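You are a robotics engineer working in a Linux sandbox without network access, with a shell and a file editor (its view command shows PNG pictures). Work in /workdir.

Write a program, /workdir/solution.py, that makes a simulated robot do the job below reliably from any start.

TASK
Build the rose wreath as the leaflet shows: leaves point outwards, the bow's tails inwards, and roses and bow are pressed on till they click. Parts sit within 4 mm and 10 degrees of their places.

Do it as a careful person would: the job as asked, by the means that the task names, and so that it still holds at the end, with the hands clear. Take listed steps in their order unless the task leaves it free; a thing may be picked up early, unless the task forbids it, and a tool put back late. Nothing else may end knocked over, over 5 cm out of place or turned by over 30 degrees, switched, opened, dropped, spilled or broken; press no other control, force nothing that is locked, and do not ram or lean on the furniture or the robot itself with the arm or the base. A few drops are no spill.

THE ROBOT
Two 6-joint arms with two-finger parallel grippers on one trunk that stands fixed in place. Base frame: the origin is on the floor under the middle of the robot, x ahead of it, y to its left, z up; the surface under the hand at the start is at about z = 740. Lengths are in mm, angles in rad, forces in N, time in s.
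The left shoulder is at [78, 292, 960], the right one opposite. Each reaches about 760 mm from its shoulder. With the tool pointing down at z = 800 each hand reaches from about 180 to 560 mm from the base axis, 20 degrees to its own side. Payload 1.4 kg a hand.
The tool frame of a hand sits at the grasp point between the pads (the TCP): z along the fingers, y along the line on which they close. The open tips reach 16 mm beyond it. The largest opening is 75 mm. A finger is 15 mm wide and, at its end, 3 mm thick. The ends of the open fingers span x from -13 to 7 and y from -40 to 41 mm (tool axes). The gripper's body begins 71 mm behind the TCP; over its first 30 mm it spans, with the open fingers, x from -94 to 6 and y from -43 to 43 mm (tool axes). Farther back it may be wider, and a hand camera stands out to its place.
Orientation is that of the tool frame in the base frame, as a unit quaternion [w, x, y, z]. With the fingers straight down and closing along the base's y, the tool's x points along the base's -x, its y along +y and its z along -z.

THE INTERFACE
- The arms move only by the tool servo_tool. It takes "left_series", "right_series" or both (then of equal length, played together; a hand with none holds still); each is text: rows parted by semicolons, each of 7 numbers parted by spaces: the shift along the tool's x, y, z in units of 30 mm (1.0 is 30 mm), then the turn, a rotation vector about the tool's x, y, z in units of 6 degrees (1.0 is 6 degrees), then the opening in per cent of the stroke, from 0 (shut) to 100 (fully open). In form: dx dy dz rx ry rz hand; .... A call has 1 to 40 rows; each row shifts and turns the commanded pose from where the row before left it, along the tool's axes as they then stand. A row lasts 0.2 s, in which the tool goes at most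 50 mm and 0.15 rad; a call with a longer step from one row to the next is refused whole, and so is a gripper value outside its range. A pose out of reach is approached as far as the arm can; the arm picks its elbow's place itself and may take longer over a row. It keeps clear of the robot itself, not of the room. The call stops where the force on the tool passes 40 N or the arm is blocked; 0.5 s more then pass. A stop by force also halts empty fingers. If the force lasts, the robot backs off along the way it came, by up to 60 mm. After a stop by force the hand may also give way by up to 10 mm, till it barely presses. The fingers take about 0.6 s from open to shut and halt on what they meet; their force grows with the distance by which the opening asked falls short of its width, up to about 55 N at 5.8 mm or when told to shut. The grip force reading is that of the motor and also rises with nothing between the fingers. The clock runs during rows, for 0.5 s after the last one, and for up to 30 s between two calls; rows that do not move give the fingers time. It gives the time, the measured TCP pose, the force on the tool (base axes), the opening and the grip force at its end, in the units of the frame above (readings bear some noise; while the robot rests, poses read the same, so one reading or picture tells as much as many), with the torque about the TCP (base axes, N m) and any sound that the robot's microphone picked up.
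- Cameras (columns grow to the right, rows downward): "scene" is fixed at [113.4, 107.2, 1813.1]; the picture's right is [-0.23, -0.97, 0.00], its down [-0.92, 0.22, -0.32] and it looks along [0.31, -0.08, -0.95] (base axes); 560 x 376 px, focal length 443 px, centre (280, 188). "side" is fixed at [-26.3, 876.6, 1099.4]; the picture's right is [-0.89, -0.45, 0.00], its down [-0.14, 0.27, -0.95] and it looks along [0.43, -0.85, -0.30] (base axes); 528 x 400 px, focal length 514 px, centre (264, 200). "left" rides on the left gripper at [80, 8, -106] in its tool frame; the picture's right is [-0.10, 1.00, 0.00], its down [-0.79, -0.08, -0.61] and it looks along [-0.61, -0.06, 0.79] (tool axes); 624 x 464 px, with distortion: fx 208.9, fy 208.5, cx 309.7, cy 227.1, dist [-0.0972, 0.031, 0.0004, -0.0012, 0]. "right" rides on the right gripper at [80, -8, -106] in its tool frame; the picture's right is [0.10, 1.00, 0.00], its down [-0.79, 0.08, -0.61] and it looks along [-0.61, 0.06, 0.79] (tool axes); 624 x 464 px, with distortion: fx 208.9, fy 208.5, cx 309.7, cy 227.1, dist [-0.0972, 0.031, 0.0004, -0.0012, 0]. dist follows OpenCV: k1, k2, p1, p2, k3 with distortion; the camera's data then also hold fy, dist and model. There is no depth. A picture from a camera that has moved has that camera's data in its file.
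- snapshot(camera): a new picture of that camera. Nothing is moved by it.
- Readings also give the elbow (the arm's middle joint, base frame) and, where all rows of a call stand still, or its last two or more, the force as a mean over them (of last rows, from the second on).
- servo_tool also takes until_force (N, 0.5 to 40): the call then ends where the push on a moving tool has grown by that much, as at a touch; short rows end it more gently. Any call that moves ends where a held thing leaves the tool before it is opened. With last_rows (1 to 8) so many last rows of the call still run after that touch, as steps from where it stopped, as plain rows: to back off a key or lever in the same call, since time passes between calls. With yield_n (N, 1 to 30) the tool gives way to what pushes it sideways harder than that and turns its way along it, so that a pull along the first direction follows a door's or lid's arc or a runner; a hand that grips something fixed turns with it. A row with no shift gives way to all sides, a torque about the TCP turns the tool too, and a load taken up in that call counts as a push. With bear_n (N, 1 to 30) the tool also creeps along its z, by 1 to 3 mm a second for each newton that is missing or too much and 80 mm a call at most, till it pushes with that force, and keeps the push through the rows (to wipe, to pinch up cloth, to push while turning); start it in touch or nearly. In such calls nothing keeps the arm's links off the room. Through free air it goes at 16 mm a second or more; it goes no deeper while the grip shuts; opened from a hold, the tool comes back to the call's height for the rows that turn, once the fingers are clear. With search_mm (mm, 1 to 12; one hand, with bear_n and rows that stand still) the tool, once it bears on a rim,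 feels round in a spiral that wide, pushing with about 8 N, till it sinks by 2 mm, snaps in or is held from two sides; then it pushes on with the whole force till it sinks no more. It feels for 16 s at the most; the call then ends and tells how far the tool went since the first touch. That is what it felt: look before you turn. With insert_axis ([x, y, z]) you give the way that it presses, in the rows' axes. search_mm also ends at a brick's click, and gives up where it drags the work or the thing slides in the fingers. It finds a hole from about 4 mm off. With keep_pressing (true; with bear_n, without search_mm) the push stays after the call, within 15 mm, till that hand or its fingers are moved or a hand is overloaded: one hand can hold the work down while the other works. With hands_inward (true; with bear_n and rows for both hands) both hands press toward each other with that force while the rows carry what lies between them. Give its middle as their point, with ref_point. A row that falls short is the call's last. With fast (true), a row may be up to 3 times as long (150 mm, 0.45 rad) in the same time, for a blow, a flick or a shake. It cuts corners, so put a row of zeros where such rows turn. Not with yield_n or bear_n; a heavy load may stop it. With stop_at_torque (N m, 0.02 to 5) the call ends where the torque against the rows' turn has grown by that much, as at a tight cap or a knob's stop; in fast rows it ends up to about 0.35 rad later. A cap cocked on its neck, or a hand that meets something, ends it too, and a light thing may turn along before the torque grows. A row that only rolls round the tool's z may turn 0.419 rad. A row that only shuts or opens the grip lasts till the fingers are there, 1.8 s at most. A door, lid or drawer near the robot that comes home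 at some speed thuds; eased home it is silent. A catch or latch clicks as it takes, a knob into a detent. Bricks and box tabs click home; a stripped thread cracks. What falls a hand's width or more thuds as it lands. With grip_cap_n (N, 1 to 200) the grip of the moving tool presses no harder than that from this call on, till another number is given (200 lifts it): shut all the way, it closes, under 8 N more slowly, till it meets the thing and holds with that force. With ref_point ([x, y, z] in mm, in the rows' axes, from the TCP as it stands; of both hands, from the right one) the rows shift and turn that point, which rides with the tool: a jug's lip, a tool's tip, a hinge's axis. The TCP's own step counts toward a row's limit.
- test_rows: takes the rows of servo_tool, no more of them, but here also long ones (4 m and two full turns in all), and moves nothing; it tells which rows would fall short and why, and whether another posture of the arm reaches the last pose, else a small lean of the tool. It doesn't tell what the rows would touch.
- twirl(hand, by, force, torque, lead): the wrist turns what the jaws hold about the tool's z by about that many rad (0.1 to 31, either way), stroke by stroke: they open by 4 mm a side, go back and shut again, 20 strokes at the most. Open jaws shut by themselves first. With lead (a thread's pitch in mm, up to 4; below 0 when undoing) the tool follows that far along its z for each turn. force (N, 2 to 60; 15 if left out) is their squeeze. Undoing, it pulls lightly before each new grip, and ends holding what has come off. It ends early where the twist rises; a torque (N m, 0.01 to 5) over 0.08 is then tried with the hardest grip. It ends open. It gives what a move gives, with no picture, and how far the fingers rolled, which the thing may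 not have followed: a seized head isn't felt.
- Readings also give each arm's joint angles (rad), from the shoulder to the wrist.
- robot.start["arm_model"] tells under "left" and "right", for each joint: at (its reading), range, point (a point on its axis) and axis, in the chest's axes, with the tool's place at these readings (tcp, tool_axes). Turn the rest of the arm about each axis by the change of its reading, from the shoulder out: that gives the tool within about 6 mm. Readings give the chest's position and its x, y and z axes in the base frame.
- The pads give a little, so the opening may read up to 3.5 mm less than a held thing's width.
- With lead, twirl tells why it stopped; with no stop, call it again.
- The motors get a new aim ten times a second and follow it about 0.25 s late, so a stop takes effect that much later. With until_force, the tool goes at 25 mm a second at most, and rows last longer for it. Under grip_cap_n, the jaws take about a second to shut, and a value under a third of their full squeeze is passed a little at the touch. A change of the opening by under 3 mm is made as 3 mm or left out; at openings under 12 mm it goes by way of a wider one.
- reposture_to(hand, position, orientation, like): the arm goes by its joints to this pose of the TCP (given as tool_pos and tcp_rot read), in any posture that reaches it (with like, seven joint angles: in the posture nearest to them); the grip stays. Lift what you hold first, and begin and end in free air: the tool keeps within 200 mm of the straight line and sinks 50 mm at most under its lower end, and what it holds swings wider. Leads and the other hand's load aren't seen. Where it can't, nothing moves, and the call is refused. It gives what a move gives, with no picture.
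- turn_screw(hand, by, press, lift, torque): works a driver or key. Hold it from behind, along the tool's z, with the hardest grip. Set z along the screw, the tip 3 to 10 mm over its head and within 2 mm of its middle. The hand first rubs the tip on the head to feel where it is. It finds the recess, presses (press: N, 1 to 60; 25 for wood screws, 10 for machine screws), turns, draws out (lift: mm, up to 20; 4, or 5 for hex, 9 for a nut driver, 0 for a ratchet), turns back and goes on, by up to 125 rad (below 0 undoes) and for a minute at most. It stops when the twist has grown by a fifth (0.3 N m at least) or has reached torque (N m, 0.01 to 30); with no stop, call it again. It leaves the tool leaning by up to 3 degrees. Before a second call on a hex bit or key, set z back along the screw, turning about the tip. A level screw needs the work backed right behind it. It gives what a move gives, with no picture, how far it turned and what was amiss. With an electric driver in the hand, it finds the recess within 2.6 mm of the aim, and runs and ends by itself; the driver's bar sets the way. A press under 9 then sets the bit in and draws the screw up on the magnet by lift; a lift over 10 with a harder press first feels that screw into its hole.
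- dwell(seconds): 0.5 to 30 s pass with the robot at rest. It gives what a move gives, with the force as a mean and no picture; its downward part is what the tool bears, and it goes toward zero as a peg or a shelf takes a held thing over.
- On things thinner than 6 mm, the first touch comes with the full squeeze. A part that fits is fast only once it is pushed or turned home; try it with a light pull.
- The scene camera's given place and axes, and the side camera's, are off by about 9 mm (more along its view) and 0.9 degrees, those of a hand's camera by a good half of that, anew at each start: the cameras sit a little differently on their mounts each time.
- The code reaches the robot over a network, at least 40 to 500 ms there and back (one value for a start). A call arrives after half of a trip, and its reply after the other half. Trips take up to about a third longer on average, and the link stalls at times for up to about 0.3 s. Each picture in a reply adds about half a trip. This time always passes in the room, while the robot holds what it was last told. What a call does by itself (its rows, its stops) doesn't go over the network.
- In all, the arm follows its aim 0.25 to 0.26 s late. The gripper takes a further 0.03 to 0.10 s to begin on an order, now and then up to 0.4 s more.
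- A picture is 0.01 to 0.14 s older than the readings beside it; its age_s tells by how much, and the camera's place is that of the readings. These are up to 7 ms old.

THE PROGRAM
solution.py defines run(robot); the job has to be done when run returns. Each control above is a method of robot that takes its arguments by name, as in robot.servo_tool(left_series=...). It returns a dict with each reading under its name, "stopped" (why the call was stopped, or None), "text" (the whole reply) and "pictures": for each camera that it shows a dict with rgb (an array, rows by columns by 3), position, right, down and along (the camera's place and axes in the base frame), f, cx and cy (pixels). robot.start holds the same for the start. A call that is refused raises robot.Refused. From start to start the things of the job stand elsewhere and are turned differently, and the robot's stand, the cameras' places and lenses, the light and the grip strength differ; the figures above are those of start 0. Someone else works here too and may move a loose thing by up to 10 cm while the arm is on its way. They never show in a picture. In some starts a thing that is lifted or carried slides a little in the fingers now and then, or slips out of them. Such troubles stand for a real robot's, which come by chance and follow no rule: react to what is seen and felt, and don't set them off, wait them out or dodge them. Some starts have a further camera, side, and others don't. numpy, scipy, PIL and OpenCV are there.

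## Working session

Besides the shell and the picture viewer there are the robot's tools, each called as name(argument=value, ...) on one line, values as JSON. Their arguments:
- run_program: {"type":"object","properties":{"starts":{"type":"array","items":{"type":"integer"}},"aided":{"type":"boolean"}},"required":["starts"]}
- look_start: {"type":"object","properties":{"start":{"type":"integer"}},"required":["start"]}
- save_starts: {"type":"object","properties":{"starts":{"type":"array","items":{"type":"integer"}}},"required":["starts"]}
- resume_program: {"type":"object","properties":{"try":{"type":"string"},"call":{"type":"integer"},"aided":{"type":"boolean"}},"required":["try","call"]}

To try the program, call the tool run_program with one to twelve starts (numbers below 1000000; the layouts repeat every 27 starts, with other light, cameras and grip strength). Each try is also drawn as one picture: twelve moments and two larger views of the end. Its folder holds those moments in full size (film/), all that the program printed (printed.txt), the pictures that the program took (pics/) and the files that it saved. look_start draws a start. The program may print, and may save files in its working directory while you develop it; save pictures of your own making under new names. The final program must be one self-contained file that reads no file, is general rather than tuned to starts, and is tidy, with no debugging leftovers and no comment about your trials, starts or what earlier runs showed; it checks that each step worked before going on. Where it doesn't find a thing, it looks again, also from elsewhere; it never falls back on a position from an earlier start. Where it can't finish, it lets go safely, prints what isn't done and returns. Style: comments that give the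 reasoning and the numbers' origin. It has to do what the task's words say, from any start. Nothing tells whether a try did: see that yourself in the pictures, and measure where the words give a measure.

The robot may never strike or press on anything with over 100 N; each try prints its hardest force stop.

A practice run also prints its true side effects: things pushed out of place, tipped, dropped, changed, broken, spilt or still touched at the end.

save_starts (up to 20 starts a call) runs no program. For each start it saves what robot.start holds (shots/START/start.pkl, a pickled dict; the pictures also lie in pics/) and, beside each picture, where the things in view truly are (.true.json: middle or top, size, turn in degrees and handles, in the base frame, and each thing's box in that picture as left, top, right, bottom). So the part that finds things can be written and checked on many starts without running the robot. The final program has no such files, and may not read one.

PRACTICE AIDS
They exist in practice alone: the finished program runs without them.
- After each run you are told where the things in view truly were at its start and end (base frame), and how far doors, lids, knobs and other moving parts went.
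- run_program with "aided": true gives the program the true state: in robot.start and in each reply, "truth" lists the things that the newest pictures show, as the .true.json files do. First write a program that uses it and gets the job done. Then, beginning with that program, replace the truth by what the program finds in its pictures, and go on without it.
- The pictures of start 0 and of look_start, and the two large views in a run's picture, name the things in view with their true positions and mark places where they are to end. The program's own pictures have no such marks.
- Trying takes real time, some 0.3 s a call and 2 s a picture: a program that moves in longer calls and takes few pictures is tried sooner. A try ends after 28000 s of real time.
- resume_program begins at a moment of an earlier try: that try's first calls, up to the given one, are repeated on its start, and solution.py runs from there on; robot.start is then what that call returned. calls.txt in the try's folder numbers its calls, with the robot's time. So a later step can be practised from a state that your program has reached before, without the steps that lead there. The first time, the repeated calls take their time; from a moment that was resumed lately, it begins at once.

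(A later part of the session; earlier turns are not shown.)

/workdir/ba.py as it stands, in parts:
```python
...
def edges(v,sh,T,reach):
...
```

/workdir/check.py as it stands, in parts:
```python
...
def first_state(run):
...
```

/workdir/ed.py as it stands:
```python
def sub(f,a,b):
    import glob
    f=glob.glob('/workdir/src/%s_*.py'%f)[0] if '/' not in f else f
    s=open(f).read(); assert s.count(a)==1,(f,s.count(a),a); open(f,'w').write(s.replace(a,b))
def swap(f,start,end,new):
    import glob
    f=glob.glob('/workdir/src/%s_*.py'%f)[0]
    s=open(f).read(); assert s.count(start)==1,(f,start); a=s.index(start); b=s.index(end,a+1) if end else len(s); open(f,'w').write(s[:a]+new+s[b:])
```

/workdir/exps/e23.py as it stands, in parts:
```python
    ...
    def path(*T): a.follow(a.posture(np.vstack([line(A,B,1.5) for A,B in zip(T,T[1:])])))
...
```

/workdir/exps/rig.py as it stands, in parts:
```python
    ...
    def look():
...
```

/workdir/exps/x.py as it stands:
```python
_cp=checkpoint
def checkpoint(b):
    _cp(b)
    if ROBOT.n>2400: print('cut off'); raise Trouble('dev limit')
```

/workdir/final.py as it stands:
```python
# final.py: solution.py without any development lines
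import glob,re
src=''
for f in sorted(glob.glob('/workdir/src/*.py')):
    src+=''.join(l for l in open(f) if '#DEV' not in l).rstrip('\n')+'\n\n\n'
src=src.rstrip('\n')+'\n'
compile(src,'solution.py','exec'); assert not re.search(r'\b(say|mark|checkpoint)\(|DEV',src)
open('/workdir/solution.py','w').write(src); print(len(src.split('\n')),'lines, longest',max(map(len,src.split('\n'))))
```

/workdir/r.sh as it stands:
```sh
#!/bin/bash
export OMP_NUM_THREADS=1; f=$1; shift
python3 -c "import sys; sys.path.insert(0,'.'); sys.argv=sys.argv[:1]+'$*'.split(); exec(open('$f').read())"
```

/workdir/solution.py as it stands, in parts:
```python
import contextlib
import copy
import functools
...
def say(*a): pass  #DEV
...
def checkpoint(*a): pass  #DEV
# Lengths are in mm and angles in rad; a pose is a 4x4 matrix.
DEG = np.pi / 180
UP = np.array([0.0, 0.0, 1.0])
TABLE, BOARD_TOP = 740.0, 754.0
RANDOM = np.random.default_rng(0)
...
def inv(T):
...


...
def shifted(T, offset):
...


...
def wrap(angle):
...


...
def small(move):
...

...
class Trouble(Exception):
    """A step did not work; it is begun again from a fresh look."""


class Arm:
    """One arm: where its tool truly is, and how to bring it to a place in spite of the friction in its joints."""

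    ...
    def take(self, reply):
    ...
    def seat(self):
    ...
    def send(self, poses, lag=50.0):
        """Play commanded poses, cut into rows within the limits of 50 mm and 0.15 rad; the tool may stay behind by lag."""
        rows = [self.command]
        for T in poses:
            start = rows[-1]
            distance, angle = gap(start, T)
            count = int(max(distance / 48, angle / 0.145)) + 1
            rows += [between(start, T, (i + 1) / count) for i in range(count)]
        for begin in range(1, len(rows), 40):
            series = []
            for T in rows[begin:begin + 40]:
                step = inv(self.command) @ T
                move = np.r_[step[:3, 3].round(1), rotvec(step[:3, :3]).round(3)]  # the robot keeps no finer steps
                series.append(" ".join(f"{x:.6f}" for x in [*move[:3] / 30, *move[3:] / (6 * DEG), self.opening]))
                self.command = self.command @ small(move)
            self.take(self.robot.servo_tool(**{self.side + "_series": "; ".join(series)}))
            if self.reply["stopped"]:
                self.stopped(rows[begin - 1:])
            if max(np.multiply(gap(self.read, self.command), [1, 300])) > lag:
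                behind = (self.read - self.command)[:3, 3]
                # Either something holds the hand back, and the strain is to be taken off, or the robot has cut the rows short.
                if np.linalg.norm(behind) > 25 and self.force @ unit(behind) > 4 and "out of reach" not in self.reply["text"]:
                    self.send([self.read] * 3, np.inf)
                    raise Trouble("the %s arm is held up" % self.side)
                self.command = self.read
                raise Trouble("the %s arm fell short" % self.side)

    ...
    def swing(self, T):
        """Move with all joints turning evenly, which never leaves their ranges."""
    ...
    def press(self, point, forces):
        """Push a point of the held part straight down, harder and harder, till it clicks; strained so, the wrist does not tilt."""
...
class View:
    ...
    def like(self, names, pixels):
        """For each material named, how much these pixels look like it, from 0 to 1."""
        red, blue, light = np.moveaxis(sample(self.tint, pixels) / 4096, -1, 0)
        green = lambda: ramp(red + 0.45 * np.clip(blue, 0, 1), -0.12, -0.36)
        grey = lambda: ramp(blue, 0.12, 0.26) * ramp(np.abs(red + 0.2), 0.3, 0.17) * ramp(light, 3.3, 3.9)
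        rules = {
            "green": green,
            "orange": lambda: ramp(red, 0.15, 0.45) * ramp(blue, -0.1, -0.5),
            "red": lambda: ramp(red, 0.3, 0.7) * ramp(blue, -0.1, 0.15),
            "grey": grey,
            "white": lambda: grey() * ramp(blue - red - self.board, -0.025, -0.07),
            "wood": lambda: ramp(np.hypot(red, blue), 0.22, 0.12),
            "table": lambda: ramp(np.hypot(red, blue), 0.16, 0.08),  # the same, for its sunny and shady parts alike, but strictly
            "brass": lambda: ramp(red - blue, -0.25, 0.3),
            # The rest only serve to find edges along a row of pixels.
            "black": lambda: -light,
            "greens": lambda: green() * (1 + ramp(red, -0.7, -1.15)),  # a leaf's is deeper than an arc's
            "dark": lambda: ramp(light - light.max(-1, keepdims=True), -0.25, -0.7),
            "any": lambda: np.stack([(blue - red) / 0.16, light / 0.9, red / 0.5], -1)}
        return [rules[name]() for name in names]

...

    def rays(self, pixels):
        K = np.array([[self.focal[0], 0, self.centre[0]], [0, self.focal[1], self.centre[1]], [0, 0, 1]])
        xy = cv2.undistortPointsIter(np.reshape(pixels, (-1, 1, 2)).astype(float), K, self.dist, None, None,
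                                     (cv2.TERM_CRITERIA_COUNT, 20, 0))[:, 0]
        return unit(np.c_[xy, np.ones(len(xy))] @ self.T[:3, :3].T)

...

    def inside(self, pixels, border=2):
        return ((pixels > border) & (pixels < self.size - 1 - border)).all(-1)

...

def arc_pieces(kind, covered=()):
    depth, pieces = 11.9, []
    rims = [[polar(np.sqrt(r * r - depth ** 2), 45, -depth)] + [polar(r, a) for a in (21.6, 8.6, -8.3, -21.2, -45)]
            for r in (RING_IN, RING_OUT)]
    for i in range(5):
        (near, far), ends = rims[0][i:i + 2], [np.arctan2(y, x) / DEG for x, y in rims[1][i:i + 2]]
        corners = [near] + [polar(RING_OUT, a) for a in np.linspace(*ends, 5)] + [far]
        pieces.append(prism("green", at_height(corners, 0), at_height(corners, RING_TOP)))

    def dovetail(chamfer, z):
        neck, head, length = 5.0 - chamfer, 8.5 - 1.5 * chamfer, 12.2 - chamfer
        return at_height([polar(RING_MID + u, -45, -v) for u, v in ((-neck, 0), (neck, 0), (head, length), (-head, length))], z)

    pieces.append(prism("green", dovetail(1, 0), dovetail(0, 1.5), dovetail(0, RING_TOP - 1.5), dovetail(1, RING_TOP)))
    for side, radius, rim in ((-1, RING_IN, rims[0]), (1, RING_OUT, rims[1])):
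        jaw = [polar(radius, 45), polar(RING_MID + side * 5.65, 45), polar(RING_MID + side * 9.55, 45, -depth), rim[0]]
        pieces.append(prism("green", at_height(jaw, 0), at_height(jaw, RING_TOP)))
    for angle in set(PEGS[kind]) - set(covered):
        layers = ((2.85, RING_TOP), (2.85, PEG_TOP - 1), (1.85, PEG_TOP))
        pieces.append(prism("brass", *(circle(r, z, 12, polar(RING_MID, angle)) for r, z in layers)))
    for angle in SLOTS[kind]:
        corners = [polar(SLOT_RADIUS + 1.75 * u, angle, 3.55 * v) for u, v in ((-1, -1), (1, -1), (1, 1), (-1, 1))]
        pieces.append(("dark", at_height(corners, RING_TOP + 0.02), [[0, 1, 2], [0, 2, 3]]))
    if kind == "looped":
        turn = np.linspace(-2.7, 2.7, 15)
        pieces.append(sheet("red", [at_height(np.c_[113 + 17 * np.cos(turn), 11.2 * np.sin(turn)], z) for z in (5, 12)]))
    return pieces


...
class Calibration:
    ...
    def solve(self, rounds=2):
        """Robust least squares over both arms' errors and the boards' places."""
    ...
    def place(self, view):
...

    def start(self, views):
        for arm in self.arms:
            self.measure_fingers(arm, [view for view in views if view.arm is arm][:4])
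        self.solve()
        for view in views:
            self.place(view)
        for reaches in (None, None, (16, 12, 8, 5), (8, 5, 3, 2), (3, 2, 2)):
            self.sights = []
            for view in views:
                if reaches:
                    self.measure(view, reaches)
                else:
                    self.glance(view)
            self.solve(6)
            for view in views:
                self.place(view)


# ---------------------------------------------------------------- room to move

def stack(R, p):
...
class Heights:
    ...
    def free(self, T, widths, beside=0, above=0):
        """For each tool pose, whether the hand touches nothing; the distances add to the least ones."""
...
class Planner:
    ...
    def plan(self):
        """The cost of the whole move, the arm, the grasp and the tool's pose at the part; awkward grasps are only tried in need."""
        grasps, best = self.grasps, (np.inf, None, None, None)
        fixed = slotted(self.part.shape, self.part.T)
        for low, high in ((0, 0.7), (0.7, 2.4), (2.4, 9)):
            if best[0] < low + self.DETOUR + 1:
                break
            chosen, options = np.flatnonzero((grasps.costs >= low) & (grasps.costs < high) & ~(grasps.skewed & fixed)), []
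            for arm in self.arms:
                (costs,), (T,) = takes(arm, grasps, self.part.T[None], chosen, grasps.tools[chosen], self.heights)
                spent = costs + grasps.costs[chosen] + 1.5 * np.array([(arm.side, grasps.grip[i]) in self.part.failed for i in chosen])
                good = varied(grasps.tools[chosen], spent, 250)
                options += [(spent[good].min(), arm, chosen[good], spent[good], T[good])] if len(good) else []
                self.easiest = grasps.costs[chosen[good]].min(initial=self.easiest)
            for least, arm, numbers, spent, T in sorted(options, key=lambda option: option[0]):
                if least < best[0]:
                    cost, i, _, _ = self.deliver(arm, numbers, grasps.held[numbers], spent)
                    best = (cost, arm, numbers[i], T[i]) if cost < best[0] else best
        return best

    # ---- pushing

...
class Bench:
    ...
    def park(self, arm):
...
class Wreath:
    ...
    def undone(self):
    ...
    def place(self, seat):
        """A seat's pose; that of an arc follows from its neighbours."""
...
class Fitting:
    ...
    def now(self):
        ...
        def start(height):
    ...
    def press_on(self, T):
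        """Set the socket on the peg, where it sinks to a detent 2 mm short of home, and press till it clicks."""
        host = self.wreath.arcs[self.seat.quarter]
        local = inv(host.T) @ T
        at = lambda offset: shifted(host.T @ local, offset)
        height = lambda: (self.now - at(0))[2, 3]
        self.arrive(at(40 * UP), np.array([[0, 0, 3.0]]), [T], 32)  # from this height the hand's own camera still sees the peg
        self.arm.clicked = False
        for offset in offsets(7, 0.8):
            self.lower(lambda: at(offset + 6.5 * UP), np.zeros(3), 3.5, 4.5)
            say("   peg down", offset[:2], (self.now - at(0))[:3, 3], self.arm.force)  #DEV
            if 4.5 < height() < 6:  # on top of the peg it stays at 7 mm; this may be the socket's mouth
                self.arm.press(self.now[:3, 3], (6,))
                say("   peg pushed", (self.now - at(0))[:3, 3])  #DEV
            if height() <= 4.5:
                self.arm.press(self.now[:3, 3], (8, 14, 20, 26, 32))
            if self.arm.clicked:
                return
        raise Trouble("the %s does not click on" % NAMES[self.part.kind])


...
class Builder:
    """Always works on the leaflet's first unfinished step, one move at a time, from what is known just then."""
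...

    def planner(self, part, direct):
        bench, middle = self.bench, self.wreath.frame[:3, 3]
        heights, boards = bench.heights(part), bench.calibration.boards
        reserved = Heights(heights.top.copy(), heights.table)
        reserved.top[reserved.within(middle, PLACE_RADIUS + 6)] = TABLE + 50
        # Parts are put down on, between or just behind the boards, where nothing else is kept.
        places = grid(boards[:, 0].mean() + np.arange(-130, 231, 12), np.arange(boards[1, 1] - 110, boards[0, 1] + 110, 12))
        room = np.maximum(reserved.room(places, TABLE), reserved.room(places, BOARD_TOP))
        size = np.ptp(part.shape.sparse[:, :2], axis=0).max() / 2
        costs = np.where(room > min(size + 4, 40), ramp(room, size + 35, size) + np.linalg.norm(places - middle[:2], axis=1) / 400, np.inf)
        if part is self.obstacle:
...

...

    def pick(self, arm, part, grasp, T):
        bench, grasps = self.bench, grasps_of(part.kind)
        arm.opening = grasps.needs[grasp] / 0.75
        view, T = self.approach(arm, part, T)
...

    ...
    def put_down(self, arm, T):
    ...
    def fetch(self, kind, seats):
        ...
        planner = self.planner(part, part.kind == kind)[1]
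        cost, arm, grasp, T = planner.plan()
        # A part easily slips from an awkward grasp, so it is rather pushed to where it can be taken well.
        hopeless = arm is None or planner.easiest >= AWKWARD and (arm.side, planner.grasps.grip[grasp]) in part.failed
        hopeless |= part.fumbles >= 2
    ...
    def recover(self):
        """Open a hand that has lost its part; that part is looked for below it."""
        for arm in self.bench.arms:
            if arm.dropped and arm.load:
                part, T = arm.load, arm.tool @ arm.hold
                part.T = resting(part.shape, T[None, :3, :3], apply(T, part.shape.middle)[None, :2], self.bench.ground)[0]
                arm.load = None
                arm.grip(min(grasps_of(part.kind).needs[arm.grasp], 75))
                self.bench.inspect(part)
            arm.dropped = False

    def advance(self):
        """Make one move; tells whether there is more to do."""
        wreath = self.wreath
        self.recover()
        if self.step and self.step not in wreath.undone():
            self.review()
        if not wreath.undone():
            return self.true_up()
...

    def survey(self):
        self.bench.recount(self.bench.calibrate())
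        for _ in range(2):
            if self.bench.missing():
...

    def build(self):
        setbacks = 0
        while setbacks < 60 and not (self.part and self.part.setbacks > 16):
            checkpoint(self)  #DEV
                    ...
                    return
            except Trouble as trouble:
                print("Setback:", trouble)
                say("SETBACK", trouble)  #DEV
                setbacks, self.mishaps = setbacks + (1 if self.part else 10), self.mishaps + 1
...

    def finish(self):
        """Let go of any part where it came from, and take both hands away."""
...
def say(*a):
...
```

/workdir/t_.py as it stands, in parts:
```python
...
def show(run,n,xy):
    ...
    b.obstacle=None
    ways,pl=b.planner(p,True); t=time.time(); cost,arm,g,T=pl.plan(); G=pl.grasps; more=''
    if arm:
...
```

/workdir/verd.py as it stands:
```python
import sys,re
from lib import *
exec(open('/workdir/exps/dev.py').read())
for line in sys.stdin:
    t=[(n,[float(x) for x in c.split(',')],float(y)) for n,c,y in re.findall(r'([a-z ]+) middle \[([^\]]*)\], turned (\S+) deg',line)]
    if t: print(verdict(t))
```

```bash
cd /workdir && python3 final.py && cat > tmp/dead.py <<'EOF'
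import ast,collections,re
src=open('/workdir/solution.py').read(); t=ast.parse(src)
loads=collections.Counter()
for n in ast.walk(t):
    if isinstance(n,ast.Name) and isinstance(n.ctx,ast.Load): loads[n.id]+=1
    if isinstance(n,ast.Attribute) and isinstance(n.ctx,ast.Load): loads[n.attr]+=1
for n in ast.walk(t):
    if isinstance(n,(ast.FunctionDef,ast.ClassDef)) and not loads[n.name] and n.name[:2]!='__': print('unused def',n.name)
    if isinstance(n,ast.Attribute) and isinstance(n.ctx,ast.Store) and not loads[n.attr]: print('unused attr',n.attr,n.lineno)
    if isinstance(n,ast.FunctionDef):
        st={m.id for m in ast.walk(n) if isinstance(m,ast.Name) and isinstance(m.ctx,ast.Store)}|{a.arg for a in n.args.args}
        ld={m.id for m in ast.walk(n) if isinstance(m,ast.Name) and isinstance(m.ctx,ast.Load)}
        for x in st-ld-{'_','self'}: print('unused local',n.name,x)
for n in t.body:
    if isinstance(n,ast.Assign):
        for m in ast.walk(n.targets[0]):
            if isinstance(m,ast.Name) and not loads[m.id]: print('unused global',m.id)
print('long lines',sum(len(l)>140 for l in src.split('\n')),sum(len(l)>130 for l in src.split('\n')),sum(len(l)>120 for l in src.split('\n')))
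print([n.name for n in ast.walk(t) if isinstance(n,(ast.FunctionDef,ast.ClassDef)) and not ast.get_docstring(n) and n.end_lineno-n.lineno>9])
EOF
python3 tmp/dead.py; grep -l "Traceback\|Refused" runs/0[56]*/log.txt | tr '\n' ' '; grep -h "Error\|Refused" runs/0[56]*/log.txt | sort | uniq -c | head; grep -h "Warning" runs/061*/printed.txt | sort | uniq -c; grep -h SETBACK runs/0{58,59,60,61}*/log.txt | sed 's/^ *[0-9]* SETBACK //; s/row [0-9]*/row/; s/left\|right/X/g' | cut -c1-70| sort | uniq -c | sort -rn
```

```text
2717 lines, longest 175
unused def wrap
unused def on_plane
unused local fetch cost
long lines 32 78 179
['arc_pieces', '__init__', '__init__', '__init__', '__init__', 'start', 'score', '__init__', '__init__', 'planner', 'pick', 'build']
runs/055_start4/log.txt       1 ValueError: zero-size array to reduction operation minimum which has no identity
     27 the leaf may have been moved
     13 no grasp for the leaf
     11 the leaf was not gripped well
      8 stopped in row (X hand): the held thing X the tool; the commanded pose
      6 the leaf is not where it was
      6 no orange rose is found
      6 no looped arc is found
      5 the X arm fell short
      5 no leaf is found
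      4 the white rose is not where it was
      4 the looped arc is not where it was
      4 the leaf does not sit in its place
      4 no free way for the X arm
      3 the plain arc may have been moved
      3 the plain arc is not where it was
      3 the bow is not where it was
      2 the plain arc does not sit in its place
      2 the looped arc was not gripped well
      2 the bow may have been moved
      1 the wreath is not seen
      1 the white rose may have been moved
      1 the white rose does not click on
      1 the plain arc was not gripped well
      1 the orange rose was not gripped well
      1 the orange rose is not seen in the fingers
      1 the orange rose does not click on
      1 the leaf does not go into its slot
      1 no place for the leaf
```

```bash
cd /workdir && cat > tmp/m.py <<'EOF'
from check import *
import glob,os
out=[]
for d in sorted(glob.glob('/workdir/runs/06[01]_start*')):
    run=os.path.basename(d); b=first_state(run); c=b.bench.calibration
    qs=[]; 
    n=[sum(1 for s in c.sights[:40] if s[0]==k) for k in (0,1)]
    # sights of the first 18 pictures
    order=[s[0] for s in c.sights]; first=order.index(1); second=first
    while second<len(order) and order[second]==1: second+=1
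    out.append('%s %d/%d seats %d'%(run[4:],first,second-first,len(c.seats)))
print('; '.join(out))
EOF
export OMP_NUM_THREADS=1; ./r.sh tmp/m.py; grep -n "wrap\|on_plane\|\.rays(" src/* exps/dev.py dev.py check.py seen.py verd.py why.py | cut -c1-110
```

```text
start100 12/12 seats 2; start102 11/11 seats 2; start105 11/11 seats 2; start82 10/10 seats 2; start86 12/14 seats 2; start88 13/14 seats 1; start94 13/16 seats 2; start95 12/14 seats 2; start96 12/15 seats 2; start97 12/11 seats 2; start98 11/15 seats 2; start99 12/13 seats 2; start101 13/14 seats 2; start103 13/12 seats 2; start104 13/13 seats 2; start106 12/11 seats 2; start107 12/13 seats 2; start108 13/15 seats 2; start109 11/12 seats 2; start110 12/13 seats 2; start111 11/13 seats 2; start112 12/12 seats 2; start122 11/14 seats 2; start123 14/11 seats 2
src/a_base.py:71:def wrap(angle):
src/c_vision.py:101:    def on_plane(self, pixels, height):
src/c_vision.py:102:        rays = self.rays(pixels)
exps/dev.py:65:        q,y=min(items,key=lambda i:np.linalg.norm(i[0][:2]-p)); d=np.linalg.norm(q-np.r_[p,z]);
```

```bash
cd /workdir && cat > tmp/e.py <<'EOF'
from ed import *
sub('a','''import contextlib
import copy''','''"""Builds the rose wreath in the leaflet's order: four arcs, five leaves, three orange and three white roses, and the bow.

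The arms' readings are centimetres off and the fits allow about a millimetre, so everything rests on the hand cameras:
- Pictures of the two grey boards calibrate each arm and its camera, and show where the table is free.
- The parts are found by their colours, and measured by fitting their outlines to the edges in several pictures.
- A planner picks arm, grasp and seat.  A part that lies badly is first put down elsewhere, turned over or pushed.
- While one hand fits a part, the other hand's camera watches.  Arcs and leaves are judged by how deep they have sunk,
  roses and bow by their click, and each of the leaflet's steps is looked over before the next one is begun.
- Whatever goes wrong raises Trouble; the part is then looked for afresh, and the step is taken up again.

Lengths are in mm, angles in rad and forces in N; a pose is a 4x4 matrix.
"""
import contextlib
import copy''')
sub('a','''# Lengths are in mm and angles in rad; a pose is a 4x4 matrix.
''','')
sub('a','TABLE, BOARD_TOP = 740.0, 754.0','TABLE, BOARD_TOP = 740.0, 754.0  # the table\'s height is given, and the boards on it measure 14 mm')
sub('a','''def wrap(angle):
    return (angle + np.pi) % (2 * np.pi) - np.pi


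''','''def wrap(angle): return (angle + np.pi) % (2 * np.pi) - np.pi  #DEV
''')
swap('c','    def rays(self, pixels):','    def inside(','')
sub('b','''    """A step did not work; it is begun again from a fresh look."""
''','''    """A step did not work; it is begun again from a fresh look."""


FAILURES = (Trouble, ValueError, IndexError, cv2.error)  # the last three come from a fit or a choice with nothing to go by
''')
sub('b','''            series = []
            for T in rows[begin:begin + 40]:
                step = inv(self.command) @ T
''','''            series, command = [], self.command
            for T in rows[begin:begin + 40]:
                step = inv(command) @ T
''')
sub('b','''                self.command = self.command @ small(move)
            self.take(self.robot.servo_tool(**{self.side + "_series": "; ".join(series)}))
''','''                command = command @ small(move)
            try:
                self.take(self.robot.servo_tool(**{self.side + "_series": "; ".join(series)}))
            except self.robot.Refused as refusal:
                raise Trouble("a move was refused: %s" % refusal) from refusal
            self.command = command
''')
sub('e','''    def start(self, views):
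        for arm in self.arms:
''','''    def start(self, views):
        """Calibrate from the first pictures: by the fingers, by the boards' colour, and then ever more closely by their edges."""
        for arm in self.arms:
''')
sub('e','''            self.solve(6)
            for view in views:
                self.place(view)
''','''            self.solve(6)
            for view in views:
                self.place(view)
        # Each of an arm's nine pictures shows a board or both; with under half of that, its errors are not pinned down.
        if np.bincount([sight[0] for sight in self.sights], minlength=2).min() < 5:
            raise Trouble("the boards are not found")
''')
sub('h','''        for arm in self.arms:
            arm.swing(arm.parking)
        scene, turns''','''        for arm in self.arms:
            arm.errors = Arm.USUAL.copy()
            arm.swing(arm.parking)
        scene, turns''')
sub('k','''        wreath = self.wreath
        self.recover()
''','''        wreath = self.wreath
        if self.bench.scene_pose is None:
            self.survey()
        self.recover()
''')
sub('k','''    def survey(self):
''','''    def survey(self):
        """Calibrate, and find the parts; what the first pictures do not show is looked for from elsewhere."""
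''')
sub('k','''    def build(self):
        setbacks = 0''','''    def build(self):
        """Go on till all is done, or a part has given too much trouble; a setback that no part is to blame for counts tenfold."""
        setbacks = 0''')
sub('k','''            except Trouble as trouble:
                print("Setback:", trouble)
''','''            except FAILURES as trouble:
                print("Setback:", trouble)
                if not isinstance(trouble, Trouble): say(traceback.format_exc())  #DEV
''')
swap('k','''        for arm in self.bench.arms:
            with contextlib.suppress(Trouble):
                if arm.load:
                    self.put_down''',None,'''        for arm in self.bench.arms:
            with contextlib.suppress(*FAILURES):
                if arm.load:
                    self.put_down(arm, shifted(self.origin, UP))
        for arm in 2 * self.bench.arms:  # the one may have stood in the other's way
            with contextlib.suppress(*FAILURES):
                self.bench.park(arm)
        print("Not done: " + ", ".join(self.wreath.undone()) + "." if self.wreath.undone() else "The wreath is built.")


def run(robot):
    builder = Builder(robot)
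    builder.build()
    builder.finish()
''')
sub('k','''    def pick(self, arm, part, grasp, T):
''','''    def pick(self, arm, part, grasp, T):
        """Grip a part and lift it; the opening and a picture tell whether it is held, and else it is left where it lay."""
''')
sub('k','''    def planner(self, part, direct):
''','''    def planner(self, part, direct):
        """The ways to fit a part, and a planner that also knows some free spots to put it down on."""
''')
sub('k','''        cost, arm, grasp, T = planner.plan()
''','''        arm, grasp, T = planner.plan()
        cost = planner.cost  #DEV
''')
sub('g','''        """The cost of the whole move, the arm, the grasp and the tool's pose at the part; awkward grasps are only tried in need."""''','''        """The arm, the grasp and the tool's pose at the part for the cheapest whole move; awkward grasps are only tried in need."""''')
sub('g','''                    best = (cost, arm, numbers[i], T[i]) if cost < best[0] else best
        return best
''','''                    best = (cost, arm, numbers[i], T[i]) if cost < best[0] else best
        self.cost = best[0]  #DEV
        return best[1:]
''')
sub('d','''def arc_pieces(kind, covered=()):
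''','''def arc_pieces(kind, covered=()):
    """The body, dovetail, socket's jaws, pegs (but for those that are covered), slots and loop."""
''')
sub('/workdir/t_.py','cost,arm,g,T=pl.plan()','arm,g,T=pl.plan(); cost=pl.cost')
EOF
./r.sh tmp/e.py; python3 final.py && python3 tmp/dead.py; grep -n '#' solution.py | cut -c1-200 | grep -v '# ----' | sed 's/^\([0-9]*\):.*# /\1: /' | head -150
```

```text
2729 lines, longest 175
long lines 32 78 184
['__init__', '__init__', '__init__', '__init__', 'score', '__init__', '__init__']
27: the table's height is given, and the boards on it measure 14 mm
29: fingers straight down, closing along the base's y
132: the third of the seven readings is always zero
133: arm straight ahead, tool straight down
141: Restate the arm in its square posture, in which the inverse has a closed form.
206: the last three come from a fit or a choice with nothing to go by
212: the middle of each joint's friction band, reading minus command
213: N m per rad, from the torques read while pressing
214: smaller joint moves (0.3 mm at the tool) are left out
215: The errors of the readings, as usual value and spread: six numbers each for the joints' zeros, their backlash
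216: and their sag per metre of lever, and for the seats of the shoulder and of the camera.
226: the side of its backlash on which each joint lies, -1 to 1
228: the part in the fingers, and the grasp's number
229: its pose in the tool frame: as last seen, and as it was last known from all sides
231: out of the scene camera's way
310: the robot keeps no finer steps
322: Either something holds the hand back, and the strain is to be taken off, or the robot has cut the rows short.
355: The command is not reported.  A joint that has run rests at the edge of its band, which shows it.
432: so far from its command, the arm may be stopped as blocked
442: how far from an outline edges are looked for, in pixels, round by round
474: Log colour ratios do not change with brightness; the bare table top sets their zero, which removes the cast.
477: a third or more of the table before the robot is bare, and only a few parts on it are yellower
484: how much bluer than the table a board is
499: the same, for its sunny and shady parts alike, but strictly
501: The rest only serve to find edges along a row of pixels.
503: a leaf's is deeper than an arc's
568: always seen on top
578: points along every edge that can be an outline: an open border or a fold
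664: white hardly differs from a board
671: The exact edge is where the colours just inside and just outside are mixed half and half.
676: a stem is only two pixels wide
709: outline in each picture, in pixels: on an edge, and in all
744: Marks within some 20 pixels of each other err alike, hence the small weight of one pixel's length.
803: All sizes were measured from close pictures of the parts.  An arc's frame is at the middle of the ring, on the
804: underside, with the arc across its x: the dovetail is at -45 degrees, the socket at +45.
946: of one camera pose, beyond what the errors of Arm explain
948: Postures that spread each joint widely: whether the camera aims between the boards or at the arm's own one,
949: its distance, and the tool's roll, outward lean and sideways lean.  All keep the hand 120 mm above the table.
1039: Each of an arm's nine pictures shows a board or both; with under half of that, its errors are not pinned down.
1080: the rail
1082: the camera's rod, and its cube of 24 mm
1084: a motor stands out from here, away from the robot
1085: Balls that hold a hand, for keeping the two arms apart: x, y, z and radius.
1093: the forearm runs above the line of its joints
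1112: the arms keep clear of the robot's own bar, which test_rows shows to end at x = 168
1113: the second tells which spots belong to the work space on the table
1161: qualities of a find: the right part and pose get 0.55 to 0.9, anything else less
1163: The tilts, in degrees about its x and y, in which a part stays on a flat top or (the leaf, upright) in a slot.
1201: One piece of a thing may hide another, so any of its colours counts for something; hidden pixels tell nothing.
1233: a picture that shows a blade edge on tells little
1255: The survivors are to differ from each other, in their tilts too.
1265: an arc may also slide along its ring
1272: Two kinds of arc differ only in pegs, slots and loop: the right one has more of its outline on edges.
1274: from above, such a leaf is little more than a line
1289: the floor's colours mislead
1315: The table's front passes for its top in places, so the front edge is the line that has the most bare spots behind it.
1342: The space round the boards, and in front of them, is kept for the parts; seen only from afar, these can pass for something tall.
1345: The parts' own blobs are lower and narrower than this; they are found and mapped one by one.
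1347: Wood-coloured print lets a picture see through a thing, so dents are filled.
1349: The parts lie within 130 mm of the boards, and may be moved by 100 more; what lies farther off is not touched.
1392: the straight run along the fingers before a grasp and after a release
1393: the cost from which a grasp holds a part poorly
1414: the tool's z at the contact, and the cost of so little overlap
1415: For a part that is hard to reach, a grasp may be askew, or to one side so that one finger passes it closely.
1416: The part then lines up as the fingers close.  The numbers are a turn in degrees and a shift along the tool's y.
1422: A rose is the same at every turn about its axis.
1437: From above, a rose's petals hide its socket from the hand's camera, and so its tilt.
1475: The joints' jitter grows as the arm nears a stop or stretches out.
1504: A part never lies in the fingers quite as planned, which is what the margins were for.
1524: the cost of putting a part down and taking it up again
1532: the least cost of a grasp that the plan found room for
1536: a seat between other parts may leave little room
1538: this is the finest work
1562: Where no plain grasp leads on, nearer and more upright is better; a leaf is righted best if it points away.
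1570: A part that lies the wrong way up may have to be turned in two goes.
1581: it easily falls on its side, but over its tips only from 68 degrees on
1630: Where no plain grasp will do, it is the better the less the arm has to stretch.
1637: It must not run into anything higher than what it rests on, nor come nearer to the table's edge than it is or than 50 mm.
1649: the shut tips are 14 by 6 mm
1654: on its side, it is to topple back, not over
1656: The touched point goes with the finger, and the part swings round it as a dragged thing does, till it slips off.
1679: The lowest corner of the fingers' end is to be at the start's height.
1688: a push high up tips a part over
1705: failed attempts to take it up from where it lies
1706: the arms and grips with which it could not be fitted
1707: the places where it has been put down
1708: whether the last picture on the way to it failed to show it
1730: for each kind, the last part that was not where it had been
1731: For each camera, the colour of the table and, once it is known, that of the boards.
1782: The tool strays by about a centimetre on the move; the ends may lie closer than that beside something tall.
1860: The fingers hide the lower half of the picture; these directions lie in the upper one.
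1871: the balls are made smaller, as what they hold has gaps
1913: the gap between the boards is wider than the wreath
1939: no picture shows the table under a parked hand, but there is room, as the hand is there
1980: The leaves' tips reach to 133 mm from the ring's middle; more is cleared, as the ring slides while it is built.
1982: The middles of the dovetail (towards the quarter before) and of the socket (towards the next one), on an arc.
1983: A joint can be pulled 2 mm apart; they coincide when it is half way.
1993: the arm that filled it, that arm's opening, and its tool's pose from here
2057: The looped arc may lie anywhere near the place that was chosen, and an arc can swing by 3 degrees in a joint.
2078: An arm serves all seats well from up to 440 mm, and not at all from 500 mm.
2080: A finger at the ring's outside needs 119 mm to a board; an arc that overhangs the table's edge would tip when pressed.
2096: One arc on another makes no edge to go by.
2161: a slip needs clear evidence
2171: for a line of sight that passes 4.5 mm beside
2218: one camera will do if it must
2282: the dovetail is chamfered, but the arcs' ends are not
2286: on top of its neighbour it stays higher than this
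2342: from this height the hand's own camera still sees the peg
2346: on top of the peg it stays at 7 mm; this may be the socket's mouth
2373: the part last handled, and the tool's pose where it was picked up
2374: a part that keeps the fingers from another one
2375: with the part that is now in the fingers
2376: the leaflet's step that is to be checked once it is done
2377: attempts to true up the ring
2408: any heading will do at which the loop lies on the table
2422: Parts are put down on, between or just behind the boards, where nothing else is kept.
2433: Both arms reach the inside of the ring, so an upright part can change hands there.
2438: lest it goes round in circles
2450: If it has been found again after a miss, this picture is at fault: it may shine, or lie before its own colour.
2470: The tips brush the table with about 1 N, lest they pass over a blade; a board they would drag along.
2474: something holds the fingers up
2485: the closing fingers take out the rest
2488: else it would be held by its very edge, and fall
2490: the pads give a little
2496: a finger may hide most of it
2549: it may be half hidden by a neighbour, where it was last seen
2553: The farthest part goes first, while there are the most seats to choose from.
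2559: after a mishap it may be in its place all the same
2565: A part easily slips from an awkward grasp, so it is rather pushed to where it can be taken well.
2590: if it falls as it lay, something else is tried
2602: only matters if it has to be taken again
2655: a fifth is lost in the rose's play
2719: the one may have stood in the other's way
```

```bash
cd /workdir && cat > tmp/e.py <<'EOF'
from ed import *
sub('j','''                self.arm.press(self.now[:3, 3], (8, 14, 20, 26, 32))
''','''                self.arm.press(self.now[:3, 3], (8, 14, 20, 26, 32))  # a push fit takes up to 30 N, and the robot stops at 40
''')
sub('c','''        """For each material named, how much these pixels look like it, from 0 to 1."""
''','''        """For each material named, how much these pixels look like it, from 0 to 1.

        The ramps span the gaps between the materials' log colour ratios, as measured in pictures of them."""
''')
EOF
./r.sh tmp/e.py; python3 build.py exps/dev.py exps/x.py; cp -r src src_062
```

```text
(no output)
```

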